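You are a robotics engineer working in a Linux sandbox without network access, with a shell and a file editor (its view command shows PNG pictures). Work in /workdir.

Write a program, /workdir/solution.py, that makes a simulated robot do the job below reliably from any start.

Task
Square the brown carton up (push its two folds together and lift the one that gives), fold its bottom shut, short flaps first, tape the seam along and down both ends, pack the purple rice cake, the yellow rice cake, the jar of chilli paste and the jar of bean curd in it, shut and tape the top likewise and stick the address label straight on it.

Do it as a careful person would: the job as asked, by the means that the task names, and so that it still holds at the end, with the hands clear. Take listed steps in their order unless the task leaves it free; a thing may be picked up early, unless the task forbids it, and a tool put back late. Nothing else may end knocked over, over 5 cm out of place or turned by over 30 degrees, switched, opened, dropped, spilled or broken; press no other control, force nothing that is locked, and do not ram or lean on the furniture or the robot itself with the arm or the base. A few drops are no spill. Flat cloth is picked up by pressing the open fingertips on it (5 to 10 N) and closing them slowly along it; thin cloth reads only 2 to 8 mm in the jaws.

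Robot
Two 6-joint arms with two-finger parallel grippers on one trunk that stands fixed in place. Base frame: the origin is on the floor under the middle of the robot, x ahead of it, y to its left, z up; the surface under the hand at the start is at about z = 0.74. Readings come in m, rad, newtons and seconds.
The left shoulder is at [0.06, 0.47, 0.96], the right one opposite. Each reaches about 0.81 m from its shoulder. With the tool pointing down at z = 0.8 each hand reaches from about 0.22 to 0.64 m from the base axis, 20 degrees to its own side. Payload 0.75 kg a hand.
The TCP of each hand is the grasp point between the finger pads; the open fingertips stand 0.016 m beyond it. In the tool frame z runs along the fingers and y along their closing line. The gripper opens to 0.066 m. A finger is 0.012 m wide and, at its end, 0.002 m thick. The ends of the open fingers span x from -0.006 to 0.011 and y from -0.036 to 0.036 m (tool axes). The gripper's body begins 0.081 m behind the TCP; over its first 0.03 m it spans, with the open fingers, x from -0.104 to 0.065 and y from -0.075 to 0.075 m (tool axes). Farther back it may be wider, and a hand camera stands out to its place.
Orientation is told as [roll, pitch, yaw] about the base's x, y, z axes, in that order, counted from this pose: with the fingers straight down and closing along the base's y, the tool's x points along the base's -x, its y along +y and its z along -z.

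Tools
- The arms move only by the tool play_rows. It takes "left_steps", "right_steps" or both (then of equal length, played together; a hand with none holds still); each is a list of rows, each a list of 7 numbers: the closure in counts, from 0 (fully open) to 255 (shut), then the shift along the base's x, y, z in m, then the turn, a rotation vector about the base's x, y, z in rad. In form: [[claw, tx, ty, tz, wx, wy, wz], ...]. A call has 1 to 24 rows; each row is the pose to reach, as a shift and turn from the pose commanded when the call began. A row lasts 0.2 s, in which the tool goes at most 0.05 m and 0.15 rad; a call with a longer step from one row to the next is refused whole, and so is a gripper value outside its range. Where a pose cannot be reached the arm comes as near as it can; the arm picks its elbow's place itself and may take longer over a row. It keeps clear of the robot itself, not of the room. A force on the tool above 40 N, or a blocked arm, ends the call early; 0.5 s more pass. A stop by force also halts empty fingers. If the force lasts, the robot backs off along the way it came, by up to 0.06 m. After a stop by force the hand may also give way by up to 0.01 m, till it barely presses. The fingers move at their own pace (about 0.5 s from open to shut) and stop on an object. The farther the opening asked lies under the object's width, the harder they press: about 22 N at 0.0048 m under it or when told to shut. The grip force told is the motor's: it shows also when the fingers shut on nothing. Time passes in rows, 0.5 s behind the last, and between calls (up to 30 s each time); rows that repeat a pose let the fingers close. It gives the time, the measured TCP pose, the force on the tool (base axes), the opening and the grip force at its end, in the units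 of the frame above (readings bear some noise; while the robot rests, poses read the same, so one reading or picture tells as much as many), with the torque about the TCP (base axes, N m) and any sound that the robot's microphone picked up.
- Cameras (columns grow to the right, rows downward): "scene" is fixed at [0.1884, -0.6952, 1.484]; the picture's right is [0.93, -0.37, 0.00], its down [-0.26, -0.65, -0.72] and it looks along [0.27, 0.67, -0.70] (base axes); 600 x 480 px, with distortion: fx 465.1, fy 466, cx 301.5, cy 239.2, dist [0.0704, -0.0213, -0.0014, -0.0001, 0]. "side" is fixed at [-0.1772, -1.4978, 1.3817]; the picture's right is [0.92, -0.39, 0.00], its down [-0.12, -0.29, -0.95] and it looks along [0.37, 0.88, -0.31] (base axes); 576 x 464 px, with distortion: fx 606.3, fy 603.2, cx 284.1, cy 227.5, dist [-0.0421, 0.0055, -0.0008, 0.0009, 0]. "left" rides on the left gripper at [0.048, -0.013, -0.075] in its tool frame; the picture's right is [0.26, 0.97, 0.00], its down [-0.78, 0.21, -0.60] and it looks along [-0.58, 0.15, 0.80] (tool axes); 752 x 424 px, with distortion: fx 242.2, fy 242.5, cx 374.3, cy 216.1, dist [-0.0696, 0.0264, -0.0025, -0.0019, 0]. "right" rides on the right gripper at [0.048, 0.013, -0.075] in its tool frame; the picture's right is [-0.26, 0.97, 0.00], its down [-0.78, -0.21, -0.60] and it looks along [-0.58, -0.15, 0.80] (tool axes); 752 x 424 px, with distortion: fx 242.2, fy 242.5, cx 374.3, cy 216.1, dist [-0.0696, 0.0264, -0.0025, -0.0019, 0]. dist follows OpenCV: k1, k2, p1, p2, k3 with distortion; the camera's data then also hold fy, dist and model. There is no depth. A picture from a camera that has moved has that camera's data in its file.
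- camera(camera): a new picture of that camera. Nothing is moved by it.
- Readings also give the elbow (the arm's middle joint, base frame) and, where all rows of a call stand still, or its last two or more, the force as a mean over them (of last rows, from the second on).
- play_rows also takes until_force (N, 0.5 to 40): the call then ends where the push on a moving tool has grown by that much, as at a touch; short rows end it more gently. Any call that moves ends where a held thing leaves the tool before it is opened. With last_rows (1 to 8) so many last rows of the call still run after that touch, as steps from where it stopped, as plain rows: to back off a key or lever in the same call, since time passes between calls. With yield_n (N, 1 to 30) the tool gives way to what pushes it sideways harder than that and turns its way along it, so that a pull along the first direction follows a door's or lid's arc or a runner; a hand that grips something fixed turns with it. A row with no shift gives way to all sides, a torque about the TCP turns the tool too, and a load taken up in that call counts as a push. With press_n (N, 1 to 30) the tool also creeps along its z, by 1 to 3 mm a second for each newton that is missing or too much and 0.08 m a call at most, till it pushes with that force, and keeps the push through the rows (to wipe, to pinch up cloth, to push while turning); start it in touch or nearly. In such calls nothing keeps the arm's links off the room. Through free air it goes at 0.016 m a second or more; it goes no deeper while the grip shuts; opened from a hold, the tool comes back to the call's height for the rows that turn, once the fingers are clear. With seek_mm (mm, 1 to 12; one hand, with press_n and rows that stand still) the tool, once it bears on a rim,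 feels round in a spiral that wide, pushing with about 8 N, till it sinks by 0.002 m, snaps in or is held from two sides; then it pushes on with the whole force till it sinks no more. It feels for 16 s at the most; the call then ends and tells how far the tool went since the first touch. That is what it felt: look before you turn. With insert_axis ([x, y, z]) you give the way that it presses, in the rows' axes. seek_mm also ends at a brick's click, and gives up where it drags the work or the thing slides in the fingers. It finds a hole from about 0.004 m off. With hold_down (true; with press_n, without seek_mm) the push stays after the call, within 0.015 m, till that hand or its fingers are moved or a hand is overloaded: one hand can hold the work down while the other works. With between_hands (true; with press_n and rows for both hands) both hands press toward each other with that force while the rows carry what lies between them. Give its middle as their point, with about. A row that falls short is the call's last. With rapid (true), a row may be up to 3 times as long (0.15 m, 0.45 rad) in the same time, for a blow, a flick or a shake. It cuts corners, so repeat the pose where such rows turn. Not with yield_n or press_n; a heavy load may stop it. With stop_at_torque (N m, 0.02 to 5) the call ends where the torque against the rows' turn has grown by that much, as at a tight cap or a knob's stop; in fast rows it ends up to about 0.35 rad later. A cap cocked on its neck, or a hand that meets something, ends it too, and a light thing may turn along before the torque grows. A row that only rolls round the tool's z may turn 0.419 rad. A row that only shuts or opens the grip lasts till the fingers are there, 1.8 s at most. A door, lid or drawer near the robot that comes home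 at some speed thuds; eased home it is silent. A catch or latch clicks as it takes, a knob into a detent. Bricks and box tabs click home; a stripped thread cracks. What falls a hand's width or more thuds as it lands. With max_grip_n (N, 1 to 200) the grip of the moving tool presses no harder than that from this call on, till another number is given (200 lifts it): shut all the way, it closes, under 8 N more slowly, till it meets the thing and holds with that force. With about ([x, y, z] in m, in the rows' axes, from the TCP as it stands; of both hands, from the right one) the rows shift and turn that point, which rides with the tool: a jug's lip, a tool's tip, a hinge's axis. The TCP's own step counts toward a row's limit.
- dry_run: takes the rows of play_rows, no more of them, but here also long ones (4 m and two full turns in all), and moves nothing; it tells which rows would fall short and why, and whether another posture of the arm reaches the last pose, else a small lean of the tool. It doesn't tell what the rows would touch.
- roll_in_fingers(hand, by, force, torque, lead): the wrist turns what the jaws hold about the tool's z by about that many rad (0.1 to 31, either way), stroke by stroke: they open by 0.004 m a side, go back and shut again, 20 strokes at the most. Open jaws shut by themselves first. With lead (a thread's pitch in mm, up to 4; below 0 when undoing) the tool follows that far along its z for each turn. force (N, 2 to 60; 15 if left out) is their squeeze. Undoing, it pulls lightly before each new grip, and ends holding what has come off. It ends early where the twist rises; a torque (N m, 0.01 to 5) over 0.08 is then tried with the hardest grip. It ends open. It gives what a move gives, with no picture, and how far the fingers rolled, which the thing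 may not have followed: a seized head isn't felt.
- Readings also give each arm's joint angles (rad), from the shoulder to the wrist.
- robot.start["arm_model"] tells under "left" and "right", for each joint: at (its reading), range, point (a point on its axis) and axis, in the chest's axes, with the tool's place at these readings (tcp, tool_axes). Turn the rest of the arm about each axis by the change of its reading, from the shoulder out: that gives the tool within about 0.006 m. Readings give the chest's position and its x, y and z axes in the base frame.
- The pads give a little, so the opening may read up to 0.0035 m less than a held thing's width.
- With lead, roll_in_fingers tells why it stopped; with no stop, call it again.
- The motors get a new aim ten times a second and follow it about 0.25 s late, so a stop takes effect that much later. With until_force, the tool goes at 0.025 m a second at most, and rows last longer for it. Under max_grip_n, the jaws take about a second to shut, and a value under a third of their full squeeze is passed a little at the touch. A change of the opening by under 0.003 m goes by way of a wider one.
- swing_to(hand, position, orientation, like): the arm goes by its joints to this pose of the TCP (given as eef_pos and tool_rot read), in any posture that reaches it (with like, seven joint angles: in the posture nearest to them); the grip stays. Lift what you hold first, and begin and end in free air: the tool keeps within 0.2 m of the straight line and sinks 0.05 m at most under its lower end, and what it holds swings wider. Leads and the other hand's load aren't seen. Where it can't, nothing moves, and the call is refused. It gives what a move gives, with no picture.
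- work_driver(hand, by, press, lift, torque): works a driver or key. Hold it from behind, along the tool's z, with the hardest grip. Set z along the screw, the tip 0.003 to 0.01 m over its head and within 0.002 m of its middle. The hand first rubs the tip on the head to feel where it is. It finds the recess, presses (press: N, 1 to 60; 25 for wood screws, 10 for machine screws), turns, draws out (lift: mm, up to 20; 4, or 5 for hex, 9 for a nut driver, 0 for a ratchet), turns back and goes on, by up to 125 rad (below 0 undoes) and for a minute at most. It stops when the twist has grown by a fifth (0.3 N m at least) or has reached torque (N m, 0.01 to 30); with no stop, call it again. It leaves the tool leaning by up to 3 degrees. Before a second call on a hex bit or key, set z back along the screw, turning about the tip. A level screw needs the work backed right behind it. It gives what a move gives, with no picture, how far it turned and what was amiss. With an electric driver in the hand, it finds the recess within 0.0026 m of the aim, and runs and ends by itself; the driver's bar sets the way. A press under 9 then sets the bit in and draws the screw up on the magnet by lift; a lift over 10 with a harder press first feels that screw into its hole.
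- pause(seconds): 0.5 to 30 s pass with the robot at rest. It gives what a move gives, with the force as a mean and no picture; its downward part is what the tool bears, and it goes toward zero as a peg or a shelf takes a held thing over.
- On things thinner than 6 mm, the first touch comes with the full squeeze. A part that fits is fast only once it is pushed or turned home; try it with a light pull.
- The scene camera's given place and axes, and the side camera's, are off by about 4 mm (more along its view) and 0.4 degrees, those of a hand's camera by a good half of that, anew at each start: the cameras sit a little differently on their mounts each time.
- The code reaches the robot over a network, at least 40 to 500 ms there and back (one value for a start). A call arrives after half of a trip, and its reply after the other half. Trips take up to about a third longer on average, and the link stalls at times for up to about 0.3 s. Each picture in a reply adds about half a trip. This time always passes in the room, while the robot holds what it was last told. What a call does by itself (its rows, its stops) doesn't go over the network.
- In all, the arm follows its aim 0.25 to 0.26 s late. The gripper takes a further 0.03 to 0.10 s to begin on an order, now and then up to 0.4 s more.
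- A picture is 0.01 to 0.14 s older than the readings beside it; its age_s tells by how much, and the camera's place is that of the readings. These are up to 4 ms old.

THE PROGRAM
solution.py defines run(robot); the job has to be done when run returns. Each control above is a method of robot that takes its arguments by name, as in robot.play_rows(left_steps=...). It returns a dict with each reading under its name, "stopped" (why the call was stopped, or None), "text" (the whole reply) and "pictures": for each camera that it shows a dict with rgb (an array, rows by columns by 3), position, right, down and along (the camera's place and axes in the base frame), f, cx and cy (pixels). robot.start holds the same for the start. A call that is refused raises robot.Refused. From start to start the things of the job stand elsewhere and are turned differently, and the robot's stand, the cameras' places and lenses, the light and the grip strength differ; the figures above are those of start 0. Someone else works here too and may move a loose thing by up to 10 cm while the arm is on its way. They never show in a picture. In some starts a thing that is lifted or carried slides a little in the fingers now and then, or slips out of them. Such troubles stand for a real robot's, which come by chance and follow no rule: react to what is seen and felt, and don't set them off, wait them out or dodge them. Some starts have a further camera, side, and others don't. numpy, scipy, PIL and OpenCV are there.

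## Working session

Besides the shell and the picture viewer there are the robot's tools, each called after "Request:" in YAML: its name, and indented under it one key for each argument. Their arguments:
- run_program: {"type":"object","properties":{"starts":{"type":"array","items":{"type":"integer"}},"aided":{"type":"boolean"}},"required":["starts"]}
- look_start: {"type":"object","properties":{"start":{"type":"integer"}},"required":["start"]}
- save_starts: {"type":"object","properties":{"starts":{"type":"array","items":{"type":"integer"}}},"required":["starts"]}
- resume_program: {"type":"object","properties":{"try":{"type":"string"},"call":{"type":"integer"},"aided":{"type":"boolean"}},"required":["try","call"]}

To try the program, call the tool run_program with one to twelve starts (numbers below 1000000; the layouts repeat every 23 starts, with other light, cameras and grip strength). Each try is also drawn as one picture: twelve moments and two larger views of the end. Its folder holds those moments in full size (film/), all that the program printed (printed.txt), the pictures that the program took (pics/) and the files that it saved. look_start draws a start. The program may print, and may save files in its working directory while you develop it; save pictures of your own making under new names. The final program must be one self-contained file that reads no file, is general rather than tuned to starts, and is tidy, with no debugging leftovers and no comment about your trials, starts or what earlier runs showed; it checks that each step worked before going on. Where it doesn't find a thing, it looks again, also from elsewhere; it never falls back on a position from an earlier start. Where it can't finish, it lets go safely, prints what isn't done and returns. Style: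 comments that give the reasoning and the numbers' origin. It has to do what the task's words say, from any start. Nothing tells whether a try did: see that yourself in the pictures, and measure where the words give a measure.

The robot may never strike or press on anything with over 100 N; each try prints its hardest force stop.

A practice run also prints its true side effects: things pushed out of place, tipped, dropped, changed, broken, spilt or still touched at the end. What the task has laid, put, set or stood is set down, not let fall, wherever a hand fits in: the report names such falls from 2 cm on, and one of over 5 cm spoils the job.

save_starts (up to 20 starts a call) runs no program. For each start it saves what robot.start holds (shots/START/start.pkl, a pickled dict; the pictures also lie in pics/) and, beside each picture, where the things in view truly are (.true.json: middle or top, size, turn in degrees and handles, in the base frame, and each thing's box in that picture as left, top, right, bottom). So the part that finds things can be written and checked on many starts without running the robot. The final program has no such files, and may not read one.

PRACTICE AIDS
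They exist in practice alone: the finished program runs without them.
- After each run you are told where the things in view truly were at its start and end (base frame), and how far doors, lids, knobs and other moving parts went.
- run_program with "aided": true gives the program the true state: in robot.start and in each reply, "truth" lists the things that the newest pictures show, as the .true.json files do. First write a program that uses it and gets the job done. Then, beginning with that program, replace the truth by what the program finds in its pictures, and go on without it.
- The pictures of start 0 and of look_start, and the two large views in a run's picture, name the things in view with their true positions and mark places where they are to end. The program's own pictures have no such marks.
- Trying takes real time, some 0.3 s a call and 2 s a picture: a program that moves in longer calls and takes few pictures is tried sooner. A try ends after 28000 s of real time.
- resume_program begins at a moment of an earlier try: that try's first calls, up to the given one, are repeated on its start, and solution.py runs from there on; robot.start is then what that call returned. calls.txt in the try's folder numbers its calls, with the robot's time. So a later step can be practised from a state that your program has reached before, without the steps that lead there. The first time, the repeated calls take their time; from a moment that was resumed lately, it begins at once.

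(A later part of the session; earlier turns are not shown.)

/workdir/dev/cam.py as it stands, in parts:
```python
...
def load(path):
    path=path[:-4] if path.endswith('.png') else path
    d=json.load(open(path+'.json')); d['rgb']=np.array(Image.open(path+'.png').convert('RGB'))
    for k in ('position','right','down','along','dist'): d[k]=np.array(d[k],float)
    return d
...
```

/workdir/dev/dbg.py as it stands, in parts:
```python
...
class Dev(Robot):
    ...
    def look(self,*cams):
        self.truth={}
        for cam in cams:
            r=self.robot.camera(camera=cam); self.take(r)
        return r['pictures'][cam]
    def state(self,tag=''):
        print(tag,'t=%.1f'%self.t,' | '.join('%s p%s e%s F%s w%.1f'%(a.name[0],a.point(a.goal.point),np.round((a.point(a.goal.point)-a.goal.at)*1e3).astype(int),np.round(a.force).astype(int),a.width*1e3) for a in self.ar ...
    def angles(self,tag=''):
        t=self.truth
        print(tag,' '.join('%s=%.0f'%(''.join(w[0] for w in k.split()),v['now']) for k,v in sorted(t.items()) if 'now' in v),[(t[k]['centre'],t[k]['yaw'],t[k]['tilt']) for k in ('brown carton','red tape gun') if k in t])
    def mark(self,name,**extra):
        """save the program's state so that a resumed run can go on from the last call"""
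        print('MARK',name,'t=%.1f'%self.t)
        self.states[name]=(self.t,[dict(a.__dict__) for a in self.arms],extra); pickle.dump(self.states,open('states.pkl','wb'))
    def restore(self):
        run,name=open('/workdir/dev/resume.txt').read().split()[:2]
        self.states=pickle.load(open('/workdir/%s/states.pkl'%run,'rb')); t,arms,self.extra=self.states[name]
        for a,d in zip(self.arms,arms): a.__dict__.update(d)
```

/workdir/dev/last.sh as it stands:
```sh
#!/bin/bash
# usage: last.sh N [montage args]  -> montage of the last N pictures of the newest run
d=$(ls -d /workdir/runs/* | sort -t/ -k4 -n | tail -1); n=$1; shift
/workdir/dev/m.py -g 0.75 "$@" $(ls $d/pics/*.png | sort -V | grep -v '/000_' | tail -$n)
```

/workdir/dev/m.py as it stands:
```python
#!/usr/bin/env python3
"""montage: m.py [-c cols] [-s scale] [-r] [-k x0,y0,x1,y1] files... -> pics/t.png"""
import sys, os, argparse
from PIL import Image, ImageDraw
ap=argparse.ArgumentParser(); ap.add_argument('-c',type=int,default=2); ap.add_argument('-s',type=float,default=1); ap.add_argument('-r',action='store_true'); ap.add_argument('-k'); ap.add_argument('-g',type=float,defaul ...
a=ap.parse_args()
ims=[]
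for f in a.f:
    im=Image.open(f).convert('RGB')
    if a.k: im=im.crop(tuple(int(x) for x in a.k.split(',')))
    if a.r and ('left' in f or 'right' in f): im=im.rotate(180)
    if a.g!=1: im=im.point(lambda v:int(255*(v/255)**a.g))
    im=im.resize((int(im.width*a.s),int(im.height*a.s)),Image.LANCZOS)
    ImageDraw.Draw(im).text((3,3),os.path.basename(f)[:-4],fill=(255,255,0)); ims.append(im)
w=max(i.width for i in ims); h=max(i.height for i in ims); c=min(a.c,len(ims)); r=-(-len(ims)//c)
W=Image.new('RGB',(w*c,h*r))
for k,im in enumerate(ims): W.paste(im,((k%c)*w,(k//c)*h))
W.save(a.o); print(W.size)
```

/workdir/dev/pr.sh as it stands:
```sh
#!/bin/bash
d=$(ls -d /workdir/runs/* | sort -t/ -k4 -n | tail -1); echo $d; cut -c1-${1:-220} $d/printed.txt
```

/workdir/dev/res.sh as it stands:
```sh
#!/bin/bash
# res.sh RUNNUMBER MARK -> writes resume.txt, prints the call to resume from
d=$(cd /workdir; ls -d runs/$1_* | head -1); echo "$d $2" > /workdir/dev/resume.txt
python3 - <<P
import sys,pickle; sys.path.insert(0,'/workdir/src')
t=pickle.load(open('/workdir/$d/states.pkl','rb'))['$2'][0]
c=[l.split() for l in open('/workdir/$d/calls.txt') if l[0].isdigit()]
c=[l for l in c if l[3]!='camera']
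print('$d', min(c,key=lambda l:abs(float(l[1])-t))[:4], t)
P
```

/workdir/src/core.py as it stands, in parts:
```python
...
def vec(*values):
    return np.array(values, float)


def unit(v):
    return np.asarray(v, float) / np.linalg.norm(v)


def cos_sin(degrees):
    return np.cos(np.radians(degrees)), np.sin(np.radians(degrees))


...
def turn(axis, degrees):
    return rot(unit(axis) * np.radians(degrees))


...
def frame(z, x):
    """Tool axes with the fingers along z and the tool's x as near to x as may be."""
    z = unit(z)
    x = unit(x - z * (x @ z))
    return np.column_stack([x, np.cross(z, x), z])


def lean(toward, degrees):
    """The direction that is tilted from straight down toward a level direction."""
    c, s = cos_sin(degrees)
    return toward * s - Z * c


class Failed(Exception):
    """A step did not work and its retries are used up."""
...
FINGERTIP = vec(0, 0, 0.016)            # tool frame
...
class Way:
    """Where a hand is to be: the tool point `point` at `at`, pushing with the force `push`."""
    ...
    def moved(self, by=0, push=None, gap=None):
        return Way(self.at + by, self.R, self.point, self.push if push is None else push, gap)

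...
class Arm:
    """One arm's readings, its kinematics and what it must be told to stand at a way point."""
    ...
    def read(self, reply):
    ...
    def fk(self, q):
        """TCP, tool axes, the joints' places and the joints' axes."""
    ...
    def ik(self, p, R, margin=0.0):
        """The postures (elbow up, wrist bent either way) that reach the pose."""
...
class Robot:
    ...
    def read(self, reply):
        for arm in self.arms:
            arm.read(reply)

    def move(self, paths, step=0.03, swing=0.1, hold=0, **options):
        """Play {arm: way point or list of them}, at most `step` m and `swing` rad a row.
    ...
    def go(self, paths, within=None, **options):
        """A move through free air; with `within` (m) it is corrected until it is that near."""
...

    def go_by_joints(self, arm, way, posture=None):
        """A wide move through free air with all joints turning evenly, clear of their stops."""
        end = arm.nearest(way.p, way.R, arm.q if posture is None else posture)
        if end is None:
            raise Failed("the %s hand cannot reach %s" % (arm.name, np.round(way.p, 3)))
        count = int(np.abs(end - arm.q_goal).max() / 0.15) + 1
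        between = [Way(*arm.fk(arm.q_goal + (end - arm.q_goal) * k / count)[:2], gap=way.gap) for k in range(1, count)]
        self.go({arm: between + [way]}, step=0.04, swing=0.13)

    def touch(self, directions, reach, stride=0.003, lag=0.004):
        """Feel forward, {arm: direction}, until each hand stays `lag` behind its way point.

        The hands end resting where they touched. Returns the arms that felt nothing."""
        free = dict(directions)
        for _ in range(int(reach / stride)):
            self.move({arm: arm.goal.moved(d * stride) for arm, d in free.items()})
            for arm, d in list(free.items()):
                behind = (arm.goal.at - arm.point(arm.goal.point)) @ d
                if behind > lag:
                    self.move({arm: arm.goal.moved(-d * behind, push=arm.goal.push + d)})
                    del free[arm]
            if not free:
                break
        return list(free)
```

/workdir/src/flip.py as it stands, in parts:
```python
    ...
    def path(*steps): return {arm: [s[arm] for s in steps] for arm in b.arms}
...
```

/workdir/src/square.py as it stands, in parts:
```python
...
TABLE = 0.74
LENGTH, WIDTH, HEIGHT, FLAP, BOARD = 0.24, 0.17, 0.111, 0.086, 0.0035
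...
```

Request:
resume_program:
  try: "023_start16"
  call: 49
  aided: true

```text
start 16: the program ran to its end; ended at 179 s after 49 calls; force stops 0; side effects: none; picture: runs/035_start16/film.png
truly, at the start (base frame, m): brown carton middle [0.41, -0.015, 0.742], turned -90.0 degrees; purple rice cake middle [0.335, 0.185, 0.758], turned -87.0 degrees; brown carton inside top [0.36, -0.015, 0.828], turned -90.0 degrees; yellow rice cake middle [0.302, 0.298, 0.758], turned -35.0 degrees; jar of chilli paste middle [0.42, 0.278, 0.769], turned 174.0 degrees; jar of bean curd middle [0.616, 0.156, 0.769], turned 180.0 degrees; address label middle [0.515, 0.285, 0.815], turned -90.0 degrees; brown carton left bottom flap middle [0.315, 0.02, 0.749], turned to 0.0 degrees (shut 90.0, open 0.0); brown carton front bottom flap middle [0.311, -0.015, 0.742], turned to 0.0 degrees (shut 90.0, open 0.0); brown carton left wall middle [0.41, 0.02, 0.749], turned to 2.0 degrees (shut 90.0, open 0.0); brown carton back bottom flap middle [0.311, -0.185, 0.752], turned to 0.0 degrees (shut 90.0, open 0.0); brown carton back wall middle [0.41, -0.185, 0.752], turned to 178.0 degrees (shut 90.0, open 0.0); brown carton left top flap middle [0.505, 0.02, 0.749], turned to 0.0 degrees (shut 90.0, open 0.0); brown carton front top flap middle [0.509, -0.015, 0.742], turned to 0.0 degrees (shut 90.0, open 0.0); brown carton right bottom flap middle [0.315, -0.22, 0.745], turned to -0.0 degrees (shut 90.0, open 0.0); brown carton right wall middle [0.41, -0.22, 0.745], turned to 2.0 degrees (shut 90.0, open 0.0)
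truly, at the end (base frame, m): brown carton middle [0.299, -0.07, 0.881], turned -93.0 degrees; purple rice cake middle [0.335, 0.185, 0.758], turned -87.0 degrees; brown carton inside top [0.386, -0.075, 0.931], turned -93.0 degrees; yellow rice cake middle [0.302, 0.298, 0.758], turned -35.0 degrees; jar of chilli paste middle [0.42, 0.278, 0.769], turned 174.0 degrees; jar of bean curd middle [0.616, 0.156, 0.769], turned 180.0 degrees; address label middle [0.515, 0.285, 0.815], turned -90.0 degrees; brown carton right bottom flap middle [0.382, -0.16, 0.949], turned to 69.2 degrees (shut 90.0, open 0.0); brown carton left bottom flap middle [0.39, 0.007, 0.956], turned to 58.2 degrees (shut 90.0, open 0.0); brown carton right wall middle [0.379, -0.2, 0.881], turned to 87.7 degrees (shut 90.0, open 0.0); brown carton left wall middle [0.393, 0.043, 0.881], turned to 87.7 degrees (shut 90.0, open 0.0); brown carton back bottom flap middle [0.473, -0.087, 0.98], turned to -1.5 degrees (shut 90.0, open 0.0); brown carton front bottom flap middle [0.298, -0.07, 0.98], turned to -1.4 degrees (shut 90.0, open 0.0); brown carton back wall middle [0.472, -0.087, 0.881], turned to 92.3 degrees (shut 90.0, open 0.0); brown carton right top flap middle [0.378, -0.2, 0.787], turned to 0.0 degrees (shut 90.0, open 0.0); brown carton left top flap middle [0.393, 0.043, 0.787], turned to 0.0 degrees (shut 90.0, open 0.0)
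truly, parts that move: brown carton left bottom flap turns from 90 (shut) to 0 (open) degrees: 0 at the start, -0.9 to 111.8 on the way, 58.2 at the end; brown carton front bottom flap turns from 90 (shut) to 0 (open) degrees: 0 at the start, -1.5 to 0.5 on the way, -1.4 at the end; brown carton left wall turns from 90 (shut) to 0 (open) degrees: 2 at the start, 2 to 89.3 on the way, 87.7 at the end; brown carton back bottom flap turns from 90 (shut) to 0 (open) degrees: 0 at the start, -1.5 to 0 on the way, -1.5 at the end; brown carton back wall turns from 90 (shut) to 0 (open) degrees: 178 at the start, 90.7 to 178 on the way, 92.3 at the end; brown carton left top flap turns from 90 (shut) to 0 (open) degrees: 0 at the start, 0 to 0 on the way, 0 at the end; brown carton front top flap turns from 90 (shut) to 0 (open) degrees: 0 at the start, 0 to 0 on the way, -0 at the end; brown carton right bottom flap turns from 90 (shut) to 0 (open) degrees: -0 at the start, -0 to 128.7 on the way, 69.2 at the end
1, 0.881], -91.0, 90)]
    t=108.3 l p[0.381 0.041 1.007] e[1 1 5] F[ 3 -4  4] w3.3 | r p[ 0.383 -0.201  1.008] e[ 3 -1  6] F[ 0 -1  7] w4.1
open t110 bbf=0 bw=91 fbf=0 lbf=-1 ltf=0 lw=89 rbf=1 rtf=0 rw=89 [([0.3, -0.081, 0.881], -91.0, 90)]
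    t=109.8 l p[0.381 0.041 1.005] e[1 1 3] F[ 3 -3  2] w30.2 | r p[ 0.382 -0.201  1.005] e[ 2 -1  3] F[0 0 2] w29.6
top [ 0.385 -0.082  0.936]
MARK upside t=111.0
ready t148 bbf=0 bw=91 fbf=0 lbf=-1 ltf=0 lw=89 rbf=1 rtf=0 rw=89 [([0.3, -0.081, 0.881], -91.0, 90)]
    t=148.3 l p[0.387 0.06  0.987] e[-1 -1 -1] F[-2  1 -1] w10.2 | r p[ 0.383 -0.225  0.987] e[ 1  1 -1] F[-2  0  1] w9.4
('fold', 45) t152 bbf=-0 bw=94 fbf=-0 lbf=41 ltf=0 lw=86 rbf=39 rtf=0 rw=86 [([0.305, -0.067, 0.881], -93.0, 90)]
    t=151.5 l p[0.396 0.003 0.98 ] e[10  6  3] F[-2  8  1] w10.2 | r p[ 0.391 -0.169  0.979] e[ 7 -7  2] F[-2 -8  2] w9.4
back t155 bbf=-0 bw=96 fbf=-0 lbf=18 ltf=0 lw=84 rbf=17 rtf=0 rw=84 [([0.297, -0.066, 0.881], -92.0, 90)]
    t=154.6 l p[0.386 0.047 0.991] e[-2 -4  0] F[ 4 -3  1] w10.2 | r p[ 0.381 -0.212  0.991] e[-2  4  0] F[ 2  2 -1] w9.4
('fold', 90) t159 bbf=-2 bw=92 fbf=-2 lbf=82 ltf=0 lw=88 rbf=96 rtf=0 rw=88 [([0.303, -0.066, 0.881], -93.0, 90)]
    t=159.2 l p[ 0.392 -0.021  0.942] e[6 1 6] F[1 2 3] w10.1 | r p[ 0.39  -0.144  0.94 ] e[ 6 -1  4] F[ 1 -1  6] w9.3
back t164 bbf=-2 bw=93 fbf=-2 lbf=41 ltf=0 lw=87 rbf=49 rtf=0 rw=87 [([0.3, -0.066, 0.881], -93.0, 90)]
    t=163.7 l p[0.385 0.038 0.993] e[-2 -3  0] F[ 3 -3  0] w10.2 | r p[ 0.382 -0.203  0.993] e[-1  2  0] F[3 1 0] w9.4
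('fold', 110) t168 bbf=-2 bw=92 fbf=-2 lbf=97 ltf=0 lw=88 rbf=117 rtf=0 rw=88 [([0.301, -0.068, 0.881], -93.0, 90)]
    t=167.8 l p[ 0.386 -0.025  0.925] e[ 0 -5 11] F[ 2 -2  5] w10.1 | r p[ 0.385 -0.14   0.92 ] e[1 5 5] F[1 2 5] w9.4
back t172 bbf=-2 bw=92 fbf=-1 lbf=50 ltf=0 lw=88 rbf=61 rtf=0 rw=88 [([0.299, -0.069, 0.881], -93.0, 90)]
    t=171.7 l p[ 0.384 -0.001  0.979] e[-3 -2 -1] F[ 3 -4  0] w10.2 | r p[ 0.385 -0.164  0.981] e[1 2 1] F[ 1  1 -1] w9.4
('fold', 125) t175 bbf=-2 bw=92 fbf=-1 lbf=112 ltf=0 lw=88 rbf=129 rtf=0 rw=88 [([0.3, -0.069, 0.881], -93.0, 90)]
    t=175.4 l p[ 0.381 -0.021  0.91 ] e[-5 -7  9] F[ 1 -2  3] w10.2 | r p[ 0.382 -0.143  0.906] e[-2  9  5] F[-1  2  7] w9.4
back t179 bbf=-2 bw=92 fbf=-1 lbf=58 ltf=0 lw=88 rbf=69 rtf=0 rw=88 [([0.299, -0.07, 0.881], -93.0, 90)]
    t=179.1 l p[ 0.386 -0.017  0.968] e[ 0 -4  2] F[ 3 -2 -1] w10.2 | r p[ 0.383 -0.149  0.965] e[0 3 0] F[ 0 -1 -2] w9.4
MARK shorts t=179.1
```

```bash
cd /workdir
cat > solution.py <<'E'
import sys; sys.path.insert(0,'/workdir/dev')
from dbg import *
from square import *
def run(robot):
    b=Dev(robot); b.look('scene','side'); L,Rr=b.arms
    c=b.truth['brown carton']; u=turn(Z,c['yaw'])@X; v=np.cross(Z,u); b.angles()
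    top=vec(*c['centre'])+v*WIDTH/2+Z*0.0555; print('top',top)
    def rep(tag):
        b.look('side'); b.angles('%s t%.0f'%(tag,b.t)); b.state('   ')
    def long(a,ang,r=0.065):
        i=v*a.side; c,s=cos_sin(ang)
        return Way(top-u*a.side*0.04-i*WIDTH/2+(i*s+Z*c)*r+(Z*s*0.003-i*c*0.012), frame(lean(u*a.side,35),Z), vec(0.0,0,0.016),gap=0.0)
    b.go({a:[a.goal.moved(Z*0.085-u*a.side*0.02), long(a,-20).moved(Z*0.05,gap=0), long(a,-20)] for a in b.arms},within=0.002); rep('ready')
    s=-20
    for e in (15,30,45,60,75,90):
        b.move({a:[long(a,t) for t in np.arange(s,e+1,5)] for a in b.arms},step=0.02); rep(('fold',e)); s=e
    b.move({a:long(a,90).moved(push=-Z*5) for a in b.arms}); rep('pressed')
    b.mark('longs',top=top,u=u)
E
dev/res.sh 035 shorts
```

```text
runs/035_start16 ['97', '179.1', 's', 'play_rows'] 179.1
```

Request:
resume_program:
  try: "035_start16"
  call: 97
  aided: true

```text
start 16: the program ran to its end; ended at 197 s after 20 calls; force stops 2, the hardest at 42 N; side effects: pc carton back bottom is still touched; pc carton front bottom is still touched; picture: runs/036_start16/film.png
truly, at the start (base frame, m): brown carton middle [0.41, -0.015, 0.742], turned -90.0 degrees; purple rice cake middle [0.335, 0.185, 0.758], turned -87.0 degrees; brown carton inside top [0.36, -0.015, 0.828], turned -90.0 degrees; yellow rice cake middle [0.302, 0.298, 0.758], turned -35.0 degrees; jar of chilli paste middle [0.42, 0.278, 0.769], turned 174.0 degrees; jar of bean curd middle [0.616, 0.156, 0.769], turned 180.0 degrees; address label middle [0.515, 0.285, 0.815], turned -90.0 degrees; brown carton left bottom flap middle [0.315, 0.02, 0.749], turned to 0.0 degrees (shut 90.0, open 0.0); brown carton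 front bottom flap middle [0.311, -0.015, 0.742], turned to 0.0 degrees (shut 90.0, open 0.0); brown carton left wall middle [0.41, 0.02, 0.749], turned to 2.0 degrees (shut 90.0, open 0.0); brown carton back bottom flap middle [0.311, -0.185, 0.752], turned to 0.0 degrees (shut 90.0, open 0.0); brown carton back wall middle [0.41, -0.185, 0.752], turned to 178.0 degrees (shut 90.0, open 0.0); brown carton left top flap middle [0.505, 0.02, 0.749], turned to 0.0 degrees (shut 90.0, open 0.0); brown carton front top flap middle [0.509, -0.015, 0.742], turned to 0.0 degrees (shut 90.0, open 0.0); brown carton right bottom flap middle [0.315, -0.22, 0.745], turned to -0.0 degrees (shut 90.0, open 0.0); brown carton right wall middle [0.41, -0.22, 0.745], turned to 2.0 degrees (shut 90.0, open 0.0)
truly, at the end (base frame, m): brown carton middle [0.318, -0.076, 0.881], turned -118.0 degrees; purple rice cake middle [0.335, 0.185, 0.758], turned -87.0 degrees; brown carton inside top [0.395, -0.116, 0.931], turned -118.0 degrees; yellow rice cake middle [0.302, 0.298, 0.758], turned -35.0 degrees; jar of chilli paste middle [0.42, 0.278, 0.769], turned 174.0 degrees; jar of bean curd middle [0.616, 0.156, 0.769], turned 180.0 degrees; address label middle [0.515, 0.285, 0.815], turned -90.0 degrees; brown carton back bottom flap middle [0.47, -0.154, 0.98], turned to 3.5 degrees (shut 90.0, open 0.0); brown carton front bottom flap middle [0.322, -0.078, 0.98], turned to 5.1 degrees (shut 90.0, open 0.0); brown carton left bottom flap middle [0.435, -0.04, 0.956], turned to 58.1 degrees (shut 90.0, open 0.0); brown carton right bottom flap middle [0.357, -0.188, 0.949], turned to 69.2 degrees (shut 90.0, open 0.0); brown carton back wall middle [0.473, -0.155, 0.882],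 turned to 89.6 degrees (shut 90.0, open 0.0); brown carton left wall middle [0.452, -0.008, 0.882], turned to 90.4 degrees (shut 90.0, open 0.0); brown carton right wall middle [0.339, -0.223, 0.881], turned to 90.4 degrees (shut 90.0, open 0.0); brown carton back top flap middle [0.472, -0.155, 0.783], turned to 1.3 degrees (shut 90.0, open 0.0); brown carton front top flap middle [0.319, -0.076, 0.783], turned to 0.3 degrees (shut 90.0, open 0.0)
truly, parts that move: brown carton left bottom flap turns from 90 (shut) to 0 (open) degrees: 0 at the start, -0.9 to 111.8 on the way, 58.1 at the end; brown carton front bottom flap turns from 90 (shut) to 0 (open) degrees: 0 at the start, -1.5 to 5.3 on the way, 5.1 at the end; brown carton left wall turns from 90 (shut) to 0 (open) degrees: 2 at the start, 2 to 90.8 on the way, 90.4 at the end; brown carton back bottom flap turns from 90 (shut) to 0 (open) degrees: 0 at the start, -1.5 to 3.7 on the way, 3.5 at the end; brown carton back wall turns from 90 (shut) to 0 (open) degrees: 178 at the start, 89.2 to 178 on the way, 89.6 at the end; brown carton left top flap turns from 90 (shut) to 0 (open) degrees: 0 at the start, 0 to 0 on the way, 0 at the end; brown carton front top flap turns from 90 (shut) to 0 (open) degrees: 0 at the start, -0.4 to 1.3 on the way, 0.3 at the end; brown carton right bottom flap turns from 90 (shut) to 0 (open) degrees: -0 at the start, -0 to 128.7 on the way, 69.2 at the end
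 bbf=-2 bw=92 fbf=-1 lbf=58 ltf=0 lw=88 rbf=69 rtf=0 rw=88 [([0.299, -0.07, 0.881], -93.0, 90)]
top [ 0.384 -0.074  0.936]
ready t184 bbf=-1 btf=-0 bw=92 fbf=-1 ftf=1 lbf=58 lw=88 rbf=69 rw=88 [([0.299, -0.07, 0.881], -93.0, 90)]
    t=183.5 l p[ 0.267 -0.027  0.997] e[0 1 0] F[-2  3 -1] w0.2 | r p[ 0.5   -0.119  0.996] e[0 1 0] F[0 0 1] w0.0
('fold', 15) t186 bbf=4 btf=0 bw=90 fbf=5 ftf=1 lbf=58 lw=90 rbf=69 rw=90 [([0.297, -0.067, 0.881], -104.0, 90)]
    t=185.8 l p[ 0.295 -0.033  1.002] e[-12  -3   2] F[-7  9  2] w0.2 | r p[ 0.475 -0.131  1.   ] e[ 13 -13   0] F[ 9 -2  3] w0.0
('fold', 30) t187 bbf=4 btf=0 bw=90 fbf=5 ftf=0 lbf=58 lw=90 rbf=69 rw=90 [([0.3, -0.068, 0.881], -107.0, 90)]
    t=187.3 l p[ 0.301 -0.037  1.003] e[-23  -5   8] F[-12  13   6] w0.2 | r p[ 0.473 -0.142  1.001] e[ 29 -24   7] F[14 -7  5] w0.0
('fold', 45) t189 bbf=4 btf=0 bw=90 fbf=5 ftf=1 lbf=58 lw=90 rbf=69 rw=90 [([0.306, -0.071, 0.881], -111.0, 90)]
    t=188.9 l p[ 0.31  -0.041  1.003] e[-28  -9  18] F[-18  19  12] w0.2 | r p[ 0.473 -0.156  1.002] e[ 43 -39  17] F[ 19 -12  10] w0.0
   ! 190.8 stopped in row 4 (right hand): the arm was blocked (hand on something 
('fold', 60) t191 bbf=4 btf=1 bw=90 fbf=5 ftf=0 lbf=58 lw=90 rbf=69 rw=90 [([0.313, -0.074, 0.881], -115.0, 90)]
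    t=190.8 l p[ 0.319 -0.036  1.015] e[0 0 0] F[ 1 -1  2] w0.2 | r p[ 0.472 -0.176  1.016] e[0 0 0] F[ 0 -1  0] w0.0
   ! 192.9 stopped in row 8 (right hand): the arm was blocked (hand on something 
('fold', 75) t193 bbf=3 btf=1 bw=90 fbf=5 ftf=0 lbf=58 lw=90 rbf=69 rw=90 [([0.313, -0.074, 0.881], -116.0, 90)]
    t=192.9 l p[ 0.32  -0.036  1.015] e[0 0 0] F[ 1 -1  2] w0.2 | r p[ 0.471 -0.178  1.017] e[0 0 0] F[-2 -2 -2] w0.0
   ! 195.0 stopped in row 7 (right hand): the force on the tool passed its limit 
('fold', 90) t195 bbf=3 btf=2 bw=89 fbf=4 ftf=-0 lbf=58 lw=91 rbf=69 rw=91 [([0.318, -0.076, 0.881], -117.0, 90)]
    t=195.0 l p[ 0.324 -0.038  1.015] e[0 0 0] F[0 0 2] w0.2 | r p[ 0.478 -0.181  1.019] e[0 0 0] F[2 1 1] w0.0
   ! 196.6 stopped in row 4 (right hand): the force on the tool passed its limit 
pressed t197 bbf=4 btf=1 bw=90 fbf=5 ftf=0 lbf=58 lw=90 rbf=69 rw=90 [([0.318, -0.076, 0.881], -118.0, 90)]
    t=196.6 l p[ 0.325 -0.04   1.014] e[0 0 0] F[2 0 1] w0.2 | r p[ 0.476 -0.183  1.017] e[0 0 0] F[ 0 -2  1] w0.0
MARK longs t=196.6
```

```bash
cd /workdir; dev/pr.sh | head -30; dev/last.sh 6 -c 3 -k 100,60,500,440 -s 1.2
```

```text
/workdir/runs/036_start16
 bbf=-2 bw=92 fbf=-1 lbf=58 ltf=0 lw=88 rbf=69 rtf=0 rw=88 [([0.299, -0.07, 0.881], -93.0, 90)]
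top [ 0.384 -0.074  0.936]
ready t184 bbf=-1 btf=-0 bw=92 fbf=-1 ftf=1 lbf=58 lw=88 rbf=69 rw=88 [([0.299, -0.07, 0.881], -93.0, 90)]
    t=183.5 l p[ 0.267 -0.027  0.997] e[0 1 0] F[-2  3 -1] w0.2 | r p[ 0.5   -0.119  0.996] e[0 1 0] F[0 0 1] w0.0
('fold', 15) t186 bbf=4 btf=0 bw=90 fbf=5 ftf=1 lbf=58 lw=90 rbf=69 rw=90 [([0.297, -0.067, 0.881], -104.0, 90)]
    t=185.8 l p[ 0.295 -0.033  1.002] e[-12  -3   2] F[-7  9  2] w0.2 | r p[ 0.475 -0.131  1.   ] e[ 13 -13   0] F[ 9 -2  3] w0.0
('fold', 30) t187 bbf=4 btf=0 bw=90 fbf=5 ftf=0 lbf=58 lw=90 rbf=69 rw=90 [([0.3, -0.068, 0.881], -107.0, 90)]
    t=187.3 l p[ 0.301 -0.037  1.003] e[-23  -5   8] F[-12  13   6] w0.2 | r p[ 0.473 -0.142  1.001] e[ 29 -24   7] F[14 -7  5] w0.0
('fold', 45) t189 bbf=4 btf=0 bw=90 fbf=5 ftf=1 lbf=58 lw=90 rbf=69 rw=90 [([0.306, -0.071, 0.881], -111.0, 90)]
    t=188.9 l p[ 0.31  -0.041  1.003] e[-28  -9  18] F[-18  19  12] w0.2 | r p[ 0.473 -0.156  1.002] e[ 43 -39  17] F[ 19 -12  10] w0.0
   ! 190.8 stopped in row 4 (right hand): the arm was blocked (hand on something 
('fold', 60) t191 bbf=4 btf=1 bw=90 fbf=5 ftf=0 lbf=58 lw=90 rbf=69 rw=90 [([0.313, -0.074, 0.881], -115.0, 90)]
    t=190.8 l p[ 0.319 -0.036  1.015] e[0 0 0] F[ 1 -1  2] w0.2 | r p[ 0.472 -0.176  1.016] e[0 0 0] F[ 0 -1  0] w0.0
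   ! 192.9 stopped in row 8 (right hand): the arm was blocked (hand on something 
('fold', 75) t193 bbf=3 btf=1 bw=90 fbf=5 ftf=0 lbf=58 lw=90 rbf=69 rw=90 [([0.313, -0.074, 0.881], -116.0, 90)]
    t=192.9 l p[ 0.32  -0.036  1.015] e[0 0 0] F[ 1 -1  2] w0.2 | r p[ 0.471 -0.178  1.017] e[0 0 0] F[-2 -2 -2] w0.0
   ! 195.0 stopped in row 7 (right hand): the force on the tool passed its limit 
('fold', 90) t195 bbf=3 btf=2 bw=89 fbf=4 ftf=-0 lbf=58 lw=91 rbf=69 rw=91 [([0.318, -0.076, 0.881], -117.0, 90)]
    t=195.0 l p[ 0.324 -0.038  1.015] e[0 0 0] F[0 0 2] w0.2 | r p[ 0.478 -0.181  1.019] e[0 0 0] F[2 1 1] w0.0
   ! 196.6 stopped in row 4 (right hand): the force on the tool passed its limit 
pressed t197 bbf=4 btf=1 bw=90 fbf=5 ftf=0 lbf=58 lw=90 rbf=69 rw=90 [([0.318, -0.076, 0.881], -118.0, 90)]
    t=196.6 l p[ 0.325 -0.04   1.014] e[0 0 0] F[2 0 1] w0.2 | r p[ 0.476 -0.183  1.017] e[0 0 0] F[ 0 -2  1] w0.0
MARK longs t=196.6
(1440, 912)
```

View /workdir/pics/t.png

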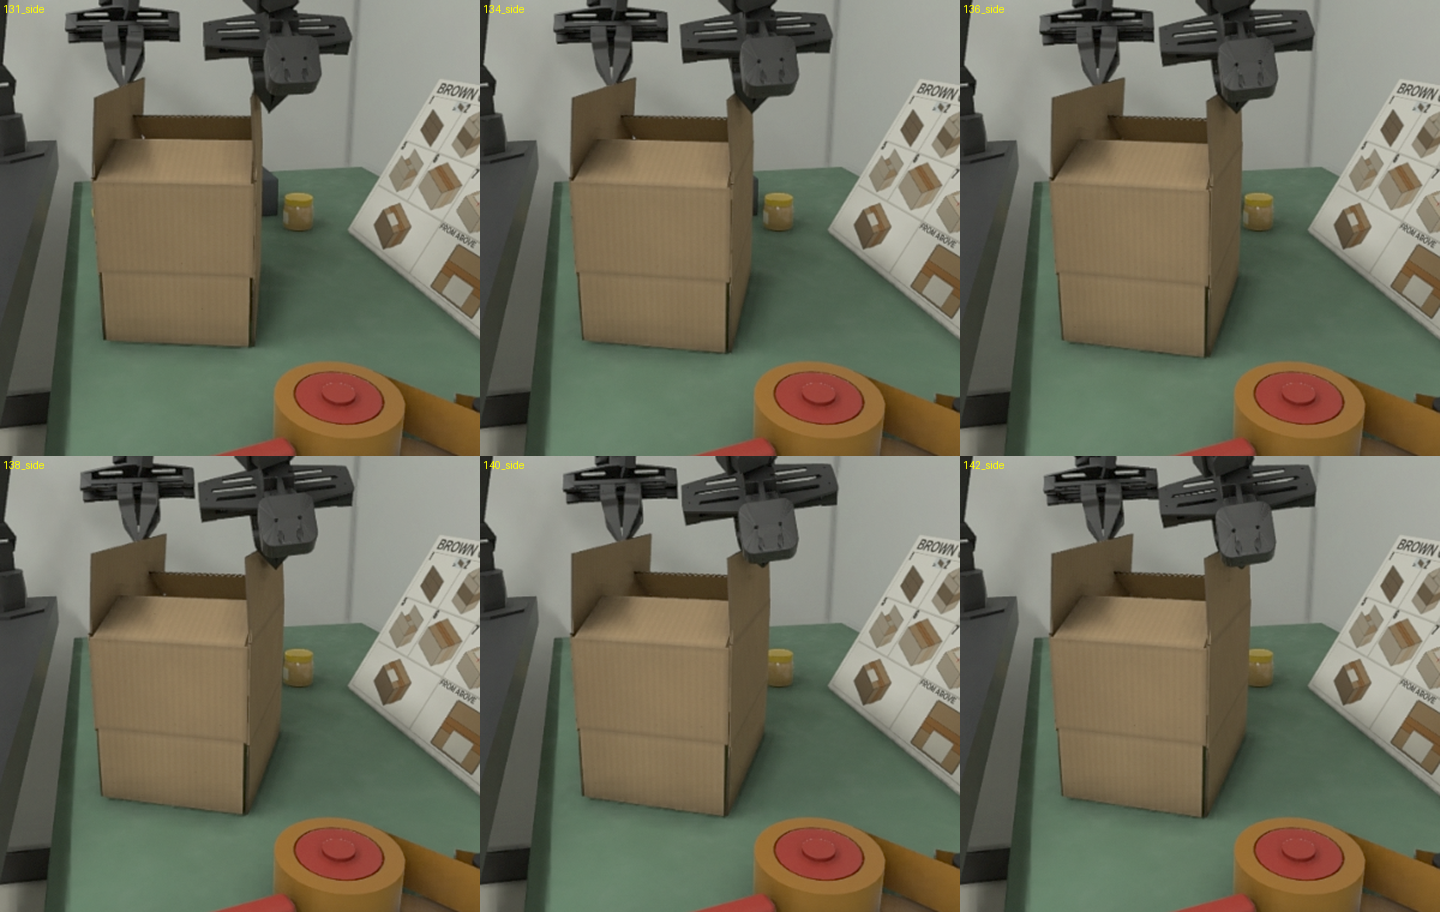

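```bash
cd /workdir
cat > solution.py <<'E'
import sys; sys.path.insert(0,'/workdir/dev')
from dbg import *
from square import *
def run(robot):
    b=Dev(robot); b.look('scene','side'); L,Rr=b.arms
    c=b.truth['brown carton']; u=turn(Z,c['yaw'])@X; v=np.cross(Z,u); b.angles()
    top=vec(*c['centre'])+v*WIDTH/2+Z*0.0555; print('top',top)
    def rep(tag):
        b.look('side'); b.angles('%s t%.0f'%(tag,b.t)); b.state('   ')
    def short(a,ang,r=0.06,F=0):
        i=u*a.side; c,s=cos_sin(ang); n=Z*s-i*c
        return Way(top-Z*0.004-i*LENGTH/2+(i*s+Z*c)*r+n*0.003, frame(lean(i,np.interp(ang,[60,150],[32,3])),i), vec(np.interp(ang,[60,120],[0.008,-0.006]),0,0.016),-n*F,gap=0.01)
    for e in (150,170):
        b.move({a:[short(a,t,F=3) for t in np.arange(65,e+1,5)] for a in b.arms},step=0.02); rep(('fold',e))
        if e==150: robot.pause(seconds=5); rep('held')
        b.move({a:[short(a,t) for t in np.arange(e,59,-10)] for a in b.arms},step=0.02); rep('back')
    b.mark('shorts',top=top,u=u)
    c=b.truth['brown carton']; u=turn(Z,c['yaw'])@X; v=np.cross(Z,u)
    top=vec(*c['centre'])+v*WIDTH/2+Z*0.0555
    def long(a,ang,r=0.065,F=0):
        i=v*a.side; c,s=cos_sin(ang)
        return Way(top-u*a.side*0.03-i*WIDTH/2+(i*s+Z*c)*r+(Z*s*0.003-i*c*0.008), frame(lean(u*a.side,40),Z), vec(0.0,0,0.016),(i*c-Z*s)*F,gap=0.0)
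    b.go({a:[a.goal.moved(Z*0.085-u*a.side*0.02), long(a,-20).moved(Z*0.05,gap=0), long(a,-20)] for a in b.arms},within=0.002); rep('ready')
    s=-20
    for e in (15,30,45,60,75,90):
        if not b.move({a:[long(a,t) for t in np.arange(s,e+1,5)] for a in b.arms},step=0.02): return
        rep(('fold',e)); s=e
        if abs(L.force[0])>15: return
    b.move({a:long(a,90,F=5) for a in b.arms}); rep('pressed')
    b.mark('longs',top=top,u=u)
E
dev/res.sh 035 shorts
```

```text
runs/035_start16 ['97', '179.1', 's', 'play_rows'] 179.1
```

Request:
resume_program:
  try: "035_start16"
  call: 97
  aided: true

```text
start 16: the program crashed; ended at 179 s after 2 calls; force stops 0; side effects: none; picture: runs/037_start16/film.png
truly, at the start (base frame, m): brown carton middle [0.41, -0.015, 0.742], turned -90.0 degrees; purple rice cake middle [0.335, 0.185, 0.758], turned -87.0 degrees; brown carton inside top [0.36, -0.015, 0.828], turned -90.0 degrees; yellow rice cake middle [0.302, 0.298, 0.758], turned -35.0 degrees; jar of chilli paste middle [0.42, 0.278, 0.769], turned 174.0 degrees; jar of bean curd middle [0.616, 0.156, 0.769], turned 180.0 degrees; address label middle [0.515, 0.285, 0.815], turned -90.0 degrees; brown carton left bottom flap middle [0.315, 0.02, 0.749], turned to 0.0 degrees (shut 90.0, open 0.0); brown carton front bottom flap middle [0.311, -0.015, 0.742], turned to 0.0 degrees (shut 90.0, open 0.0); brown carton left wall middle [0.41, 0.02, 0.749], turned to 2.0 degrees (shut 90.0, open 0.0); brown carton back bottom flap middle [0.311, -0.185, 0.752], turned to 0.0 degrees (shut 90.0, open 0.0); brown carton back wall middle [0.41, -0.185, 0.752], turned to 178.0 degrees (shut 90.0, open 0.0); brown carton left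 top flap middle [0.505, 0.02, 0.749], turned to 0.0 degrees (shut 90.0, open 0.0); brown carton front top flap middle [0.509, -0.015, 0.742], turned to 0.0 degrees (shut 90.0, open 0.0); brown carton right bottom flap middle [0.315, -0.22, 0.745], turned to -0.0 degrees (shut 90.0, open 0.0); brown carton right wall middle [0.41, -0.22, 0.745], turned to 2.0 degrees (shut 90.0, open 0.0)
truly, at the end (base frame, m): brown carton middle [0.299, -0.07, 0.881], turned -93.0 degrees; purple rice cake middle [0.335, 0.185, 0.758], turned -87.0 degrees; brown carton inside top [0.386, -0.075, 0.931], turned -93.0 degrees; yellow rice cake middle [0.302, 0.298, 0.758], turned -35.0 degrees; jar of chilli paste middle [0.42, 0.278, 0.769], turned 174.0 degrees; jar of bean curd middle [0.616, 0.156, 0.769], turned 180.0 degrees; address label middle [0.515, 0.285, 0.815], turned -90.0 degrees; brown carton right bottom flap middle [0.382, -0.16, 0.949], turned to 69.2 degrees (shut 90.0, open 0.0); brown carton left bottom flap middle [0.39, 0.007, 0.956], turned to 58.1 degrees (shut 90.0, open 0.0); brown carton right wall middle [0.379, -0.2, 0.881], turned to 87.7 degrees (shut 90.0, open 0.0); brown carton left wall middle [0.393, 0.043, 0.881], turned to 87.7 degrees (shut 90.0, open 0.0); brown carton back bottom flap middle [0.473, -0.087, 0.98], turned to -1.5 degrees (shut 90.0, open 0.0); brown carton front bottom flap middle [0.298, -0.07, 0.98], turned to -1.4 degrees (shut 90.0, open 0.0); brown carton back wall middle [0.472, -0.087, 0.881], turned to 92.3 degrees (shut 90.0, open 0.0); brown carton right top flap middle [0.378, -0.2, 0.787], turned to 0.0 degrees (shut 90.0, open 0.0); brown carton left top flap middle [0.393, 0.043, 0.787], turned to 0.0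 degrees (shut 90.0, open 0.0)
truly, parts that move: brown carton left bottom flap turns from 90 (shut) to 0 (open) degrees: 0 at the start, 0 to 58.3 on the way, 58.1 at the end; brown carton front bottom flap turns from 90 (shut) to 0 (open) degrees: 0 at the start, -1.4 to 0 on the way, -1.4 at the end; brown carton left wall turns from 90 (shut) to 0 (open) degrees: 2 at the start, 2 to 87.7 on the way, 87.7 at the end; brown carton back bottom flap turns from 90 (shut) to 0 (open) degrees: 0 at the start, -1.5 to 0 on the way, -1.5 at the end; brown carton back wall turns from 90 (shut) to 0 (open) degrees: 178 at the start, 92.3 to 178 on the way, 92.3 at the end; brown carton left top flap turns from 90 (shut) to 0 (open) degrees: 0 at the start, 0 to 0 on the way, 0 at the end; brown carton front top flap turns from 90 (shut) to 0 (open) degrees: 0 at the start, 0 to 0 on the way, 0 at the end; brown carton right bottom flap turns from 90 (shut) to 0 (open) degrees: -0 at the start, -0 to 69.2 on the way, 69.2 at the end
 bbf=-2 bw=92 fbf=-1 lbf=58 ltf=0 lw=88 rbf=69 rtf=0 rw=88 [([0.299, -0.07, 0.881], -93.0, 90)]
top [ 0.384 -0.074  0.936]
Traceback (most recent call last):
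  File "solution.py", line 14, in run
    b.move({a:[short(a,t,F=3) for t in np.arange(65,e+1,5)] for a in b.arms},step=0.02); rep(('fold',e))
    ~~~~~~^^^^^^^^^^^^^^^^^^^^^^^^^^^^^^^^^^^^^^^^^^^^^^^^^^^^^^^^^^^^^^^^^^^^^^^^^^^^^
  File "/workdir/src/core.py", line 227, in move
    plans = {arm: arm.plan(ways[arm][1:] + ways[arm][-1:] * hold) for arm in paths}
                  ~~~~~~~~^^^^^^^^^^^^^^^^^^^^^^^^^^^^^^^^^^^^^^^
  File "/workdir/src/core.py", line 196, in plan
    raise Failed("the %s hand cannot reach %s" % (self.name, np.round(way.p, 3)))
core.Failed: the left hand cannot reach [0.388 0.    0.905]
```

```bash
cd /workdir; python3 - <<'E'
import sys,pickle; sys.path.insert(0,'/workdir/dev')
from dbg import *
from square import *
st=pickle.load(open('runs/035_start16/states.pkl','rb'))
for k in st: print(k,[np.degrees(a['q']).round() for a in st[k][1]])
s=pickle.load(open('shots/16/start.pkl','rb'))
top=vec(0.384,-0.074,0.936); u=turn(Z,-93)@X
for n in ('left','right'):
  a=Arm(n,s); i=u*a.side
  for sg in (1,-1):
    for ang in (0,60,100,130,160):
        c,s_=cos_sin(ang)
        w=Way(top-i*0.12+(i*s_+Z*c)*0.06, frame(lean(i,np.interp(ang,[60,150],[32,3])),i*sg), FINGERTIP)
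        print(n,sg,ang,[np.degrees(q).round() for q in a.ik(w.p,w.R,-1)])
E
tail -62 runs/035_start16/calls.txt | head -14 | cut -c1-200
```

```text
cracked [array([ 41.,  42.,  87.,  13.,  43., -57.]), array([ 18.,  20., 115.,  23.,  42., -87.])]
up [array([  38.,   50.,   89.,   86.,   37., -123.]), array([ 26.,  12., 102.,  15.,  61., -70.])]
squared [array([ 23.,   7.,  96.,  30.,  66., -77.]), array([ 24.,   7.,  98.,  16.,  68., -71.])]
upside [array([  62.,   28.,   55.,  163.,  -88., -120.]), array([  49.,   -1.,   95.,  165.,  -72., -129.])]
shorts [array([  48.,   29.,   71., -155.,  -58.,  -52.]), array([  32.,    7.,  103., -148.,  -55.,  -72.])]
left 1 0 [array([ 43.,  20.,  78.,  27.,  63., 121.]), array([  43.,   20.,   78., -153.,  -63.,  -59.])]
left 1 60 [array([ 47.,  29.,  70.,  26.,  60., 126.]), array([  47.,   29.,   70., -154.,  -60.,  -54.])]
left 1 100 [array([ 51.,  38.,  58.,  13.,  70., 135.]), array([  51.,   38.,   58., -167.,  -70.,  -45.])]
left 1 130 [array([ 53.,  43.,  53.,   6.,  77., 139.]), array([  53.,   43.,   53., -174.,  -77.,  -41.])]
left 1 160 [array([ 53.,  43.,  56.,   2.,  79., 139.]), array([  53.,   43.,   56., -178.,  -79.,  -41.])]
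left -1 0 [array([ 43.,  20.,  78.,  27.,  63., -59.]), array([  43.,   20.,   78., -153.,  -63.,  121.])]
left -1 60 [array([ 47.,  29.,  70.,  26.,  60., -54.]), array([  47.,   29.,   70., -154.,  -60.,  126.])]
left -1 100 [array([ 51.,  38.,  58.,  13.,  70., -45.]), array([  51.,   38.,   58., -167.,  -70.,  135.])]
left -1 130 [array([ 53.,  43.,  53.,   6.,  77., -41.]), array([  53.,   43.,   53., -174.,  -77.,  139.])]
left -1 160 [array([ 53.,  43.,  56.,   2.,  79., -41.]), array([  53.,   43.,   56., -178.,  -79.,  139.])]
right 1 0 [array([ 27.,   1., 105.,  32.,  61., 108.]), array([  27.,    1.,  105., -148.,  -61.,  -72.])]
right 1 60 [array([ 34.,   7., 102.,  31.,  54., 112.]), array([  34.,    7.,  102., -149.,  -54.,  -68.])]
right 1 100 [array([ 40.,  14.,  96.,  17.,  57., 125.]), array([  40.,   14.,   96., -163.,  -57.,  -55.])]
right 1 130 [array([ 42.,  18.,  94.,   8.,  61., 132.]), array([  42.,   18.,   94., -172.,  -61.,  -48.])]
right 1 160 [array([ 42.,  19.,  96.,   2.,  63., 134.]), array([  42.,   19.,   96., -178.,  -63.,  -46.])]
right -1 0 [array([ 27.,   1., 105.,  32.,  61., -72.]), array([  27.,    1.,  105., -148.,  -61.,  108.])]
right -1 60 [array([ 34.,   7., 102.,  31.,  54., -68.]), array([  34.,    7.,  102., -149.,  -54.,  112.])]
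right -1 100 [array([ 40.,  14.,  96.,  17.,  57., -55.]), array([  40.,   14.,   96., -163.,  -57.,  125.])]
right -1 130 [array([ 42.,  18.,  94.,   8.,  61., -48.]), array([  42.,   18.,   94., -172.,  -61.,  132.])]
right -1 160 [array([ 42.,  19.,  96.,   2.,  63., -46.]), array([  42.,   19.,   96., -178.,  -63.,  134.])]
37 62.7 s play_rows
38 62.8 s camera
39 65.2 s play_rows
40 65.3 s camera
41 68.3 s play_rows
42 69.5 s play_rows
43 70.7 s play_rows
44 71.9 s play_rows
45 72.9 s play_rows
46 73.0 s camera
47 76.8 s play_rows
48 79.2 s play_rows
49 80.2 s play_rows
50 80.3 s camera
```

```bash
cd /workdir; python3 - <<'E'
import re
s=open('src/core.py').read()
a=s.index('    def go_by_joints'); e=s.index('    def touch')
s=s[:a]+'''    def go_by_joints(self, ways):
        """A wide move through free air, {arm: way point}, with all joints turning evenly.

        It ends with the wrist bent forward, which leaves its joints the most room."""
        ends = {arm: next((q for q in arm.ik(way.p, way.R) if q[4] > 0), None) for arm, way in ways.items()}
        if any(end is None for end in ends.values()):
            raise Failed("a hand cannot reach its place")
        count = int(max(np.abs(end - arm.q_goal).max() for arm, end in ends.items()) / 0.3) + 2
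        self.go({arm: [Way(*arm.fk(arm.q_goal + (ends[arm] - arm.q_goal) * k / count)[:2], gap=way.gap)
                       for k in range(1, count)] + [way] for arm, way in ways.items()}, step=0.045, swing=0.14)

'''+s[e:]
open('src/core.py','w').write(s)
E
cat > src/flip.py <<'E'
from square import *

def path(*steps):
    """[{arm: way point}, ...] as {arm: [way points]}."""
    return {arm: [step[arm] for step in steps] for arm in steps[0]}

def stand_up(b, centre, u, end, end_u):
    v = np.cross(Z, u)
    grip = centre * vec(1, 1, 0) + Z * (TABLE + 0.095) - v * 0.122

    def ways(at, u, pitch, gap=None, back=0):
        v = np.cross(Z, u)
        R = frame(lean(v, pitch), -v)
        return {arm: Way(at - u * arm.side * LENGTH / 2 - R[:, 2] * back, R, gap=gap) for arm in b.arms}

    b.go_by_joints(ways(grip + Z * 0.12 - v * 0.02, u, 48, 0.04, 0.04))
    b.go(path(ways(grip, u, 48, 0.04, 0.045), ways(grip, u, 48, 0.04)), within=0.002)
    b.move(ways(grip, u, 48, 0.0), hold=5, max_grip_n=3)
    b.move(path(*[ways((grip + (end - grip) * t) * vec(1, 1, 0) + Z * (TABLE + h), unit(u + (end_u - u) * t), pitch)
                  for t, h, pitch in ((0.1, 0.15, 48), (0.3, 0.22, 48), (0.7, 0.28, 40), (1, 0.29, 25), (1, 0.285, 11))]), step=0.02)
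    b.move(ways(end + Z * 0.264, end_u, 11), step=0.01)
    b.move(ways(end + Z * 0.264, end_u, 11, 0.03), hold=2, max_grip_n=200)
    b.go(ways(end + Z * 0.264, end_u, 20, 0.03, 0.05))
E
cat > solution.py <<'E'
import sys; sys.path.insert(0,'/workdir/dev')
from dbg import *
from flip import *
def run(robot):
    b=Dev(robot); b.look('scene','side'); L,Rr=b.arms
    c=b.truth['brown carton']; u=turn(Z,c['yaw'])@X; v=np.cross(Z,u)
    for a in b.arms: a.adrift=True
    b.go({b.right: b.right.goal.moved(Z*0.03+u*0.03), b.left:b.left.goal.moved(Z*0.01)})
    stand_up(b,vec(*c['centre']),u,vec(0.38,-0.08,TABLE),-Y)
    b.look('side'); c=b.truth['brown carton']; u=turn(Z,c['yaw'])@X; v=np.cross(Z,u)
    top=vec(*c['centre'])+v*WIDTH/2+Z*0.0555; print('top',top)
    b.mark('upside')
    def rep(tag):
        b.look('side'); b.angles('%s t%.0f'%(tag,b.t)); b.state('   ')
    def short(a,ang,r=0.06,F=0):
        i=u*a.side; c,s=cos_sin(ang); n=Z*s-i*c
        return Way(top-Z*0.004-i*LENGTH/2+(i*s+Z*c)*r+n*0.003, frame(lean(i,np.interp(ang,[60,150],[32,3])),i), vec(np.interp(ang,[60,120],[0.008,-0.006]),0,0.016),-n*F,gap=0.01)
    b.go_by_joints({a:short(a,-25).moved(Z*0.06-u*a.side*0.02,gap=0.01) for a in b.arms})
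    b.go({a:short(a,-20) for a in b.arms},within=0.002); rep('ready')
    s=-10
    for e in (150,170):
        b.move({a:[short(a,t,F=3) for t in np.arange(s,e+1,10)] for a in b.arms},step=0.02); rep(('fold',e)); s=70
        if e==150: robot.pause(seconds=3); rep('held')
        b.move({a:[short(a,t) for t in np.arange(e,59,-10)] for a in b.arms},step=0.02); rep('back')
    b.mark('shorts',top=top,u=u)
    c=b.truth['brown carton']; u=turn(Z,c['yaw'])@X; v=np.cross(Z,u)
    top=vec(*c['centre'])+v*WIDTH/2+Z*0.0555
    def long(a,ang,r=0.065,F=0):
        i=v*a.side; c,s=cos_sin(ang)
        return Way(top-u*a.side*0.03-i*WIDTH/2+(i*s+Z*c)*r+(Z*s*0.003-i*c*0.008), frame(lean(u*a.side,40),Z), vec(0.0,0,0.016),(i*c-Z*s)*F,gap=0.0)
    b.go({a:[a.goal.moved(Z*0.085-u*a.side*0.02), long(a,-20).moved(Z*0.05,gap=0), long(a,-20)] for a in b.arms},within=0.002); rep('ready')
    s=-20
    for e in (15,30,45,60,75,90):
        if not b.move({a:[long(a,t) for t in np.arange(s,e+1,5)] for a in b.arms},step=0.02): return
        rep(('fold',e)); s=e
        if abs(L.force[0])>15: return
    b.move({a:long(a,90,F=5) for a in b.arms}); rep('pressed')
    b.mark('longs',top=top,u=u)
E
dev/res.sh 023 squared
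```

```text
runs/023_start16 ['49', '80.2', 's', 'play_rows'] 80.2
```

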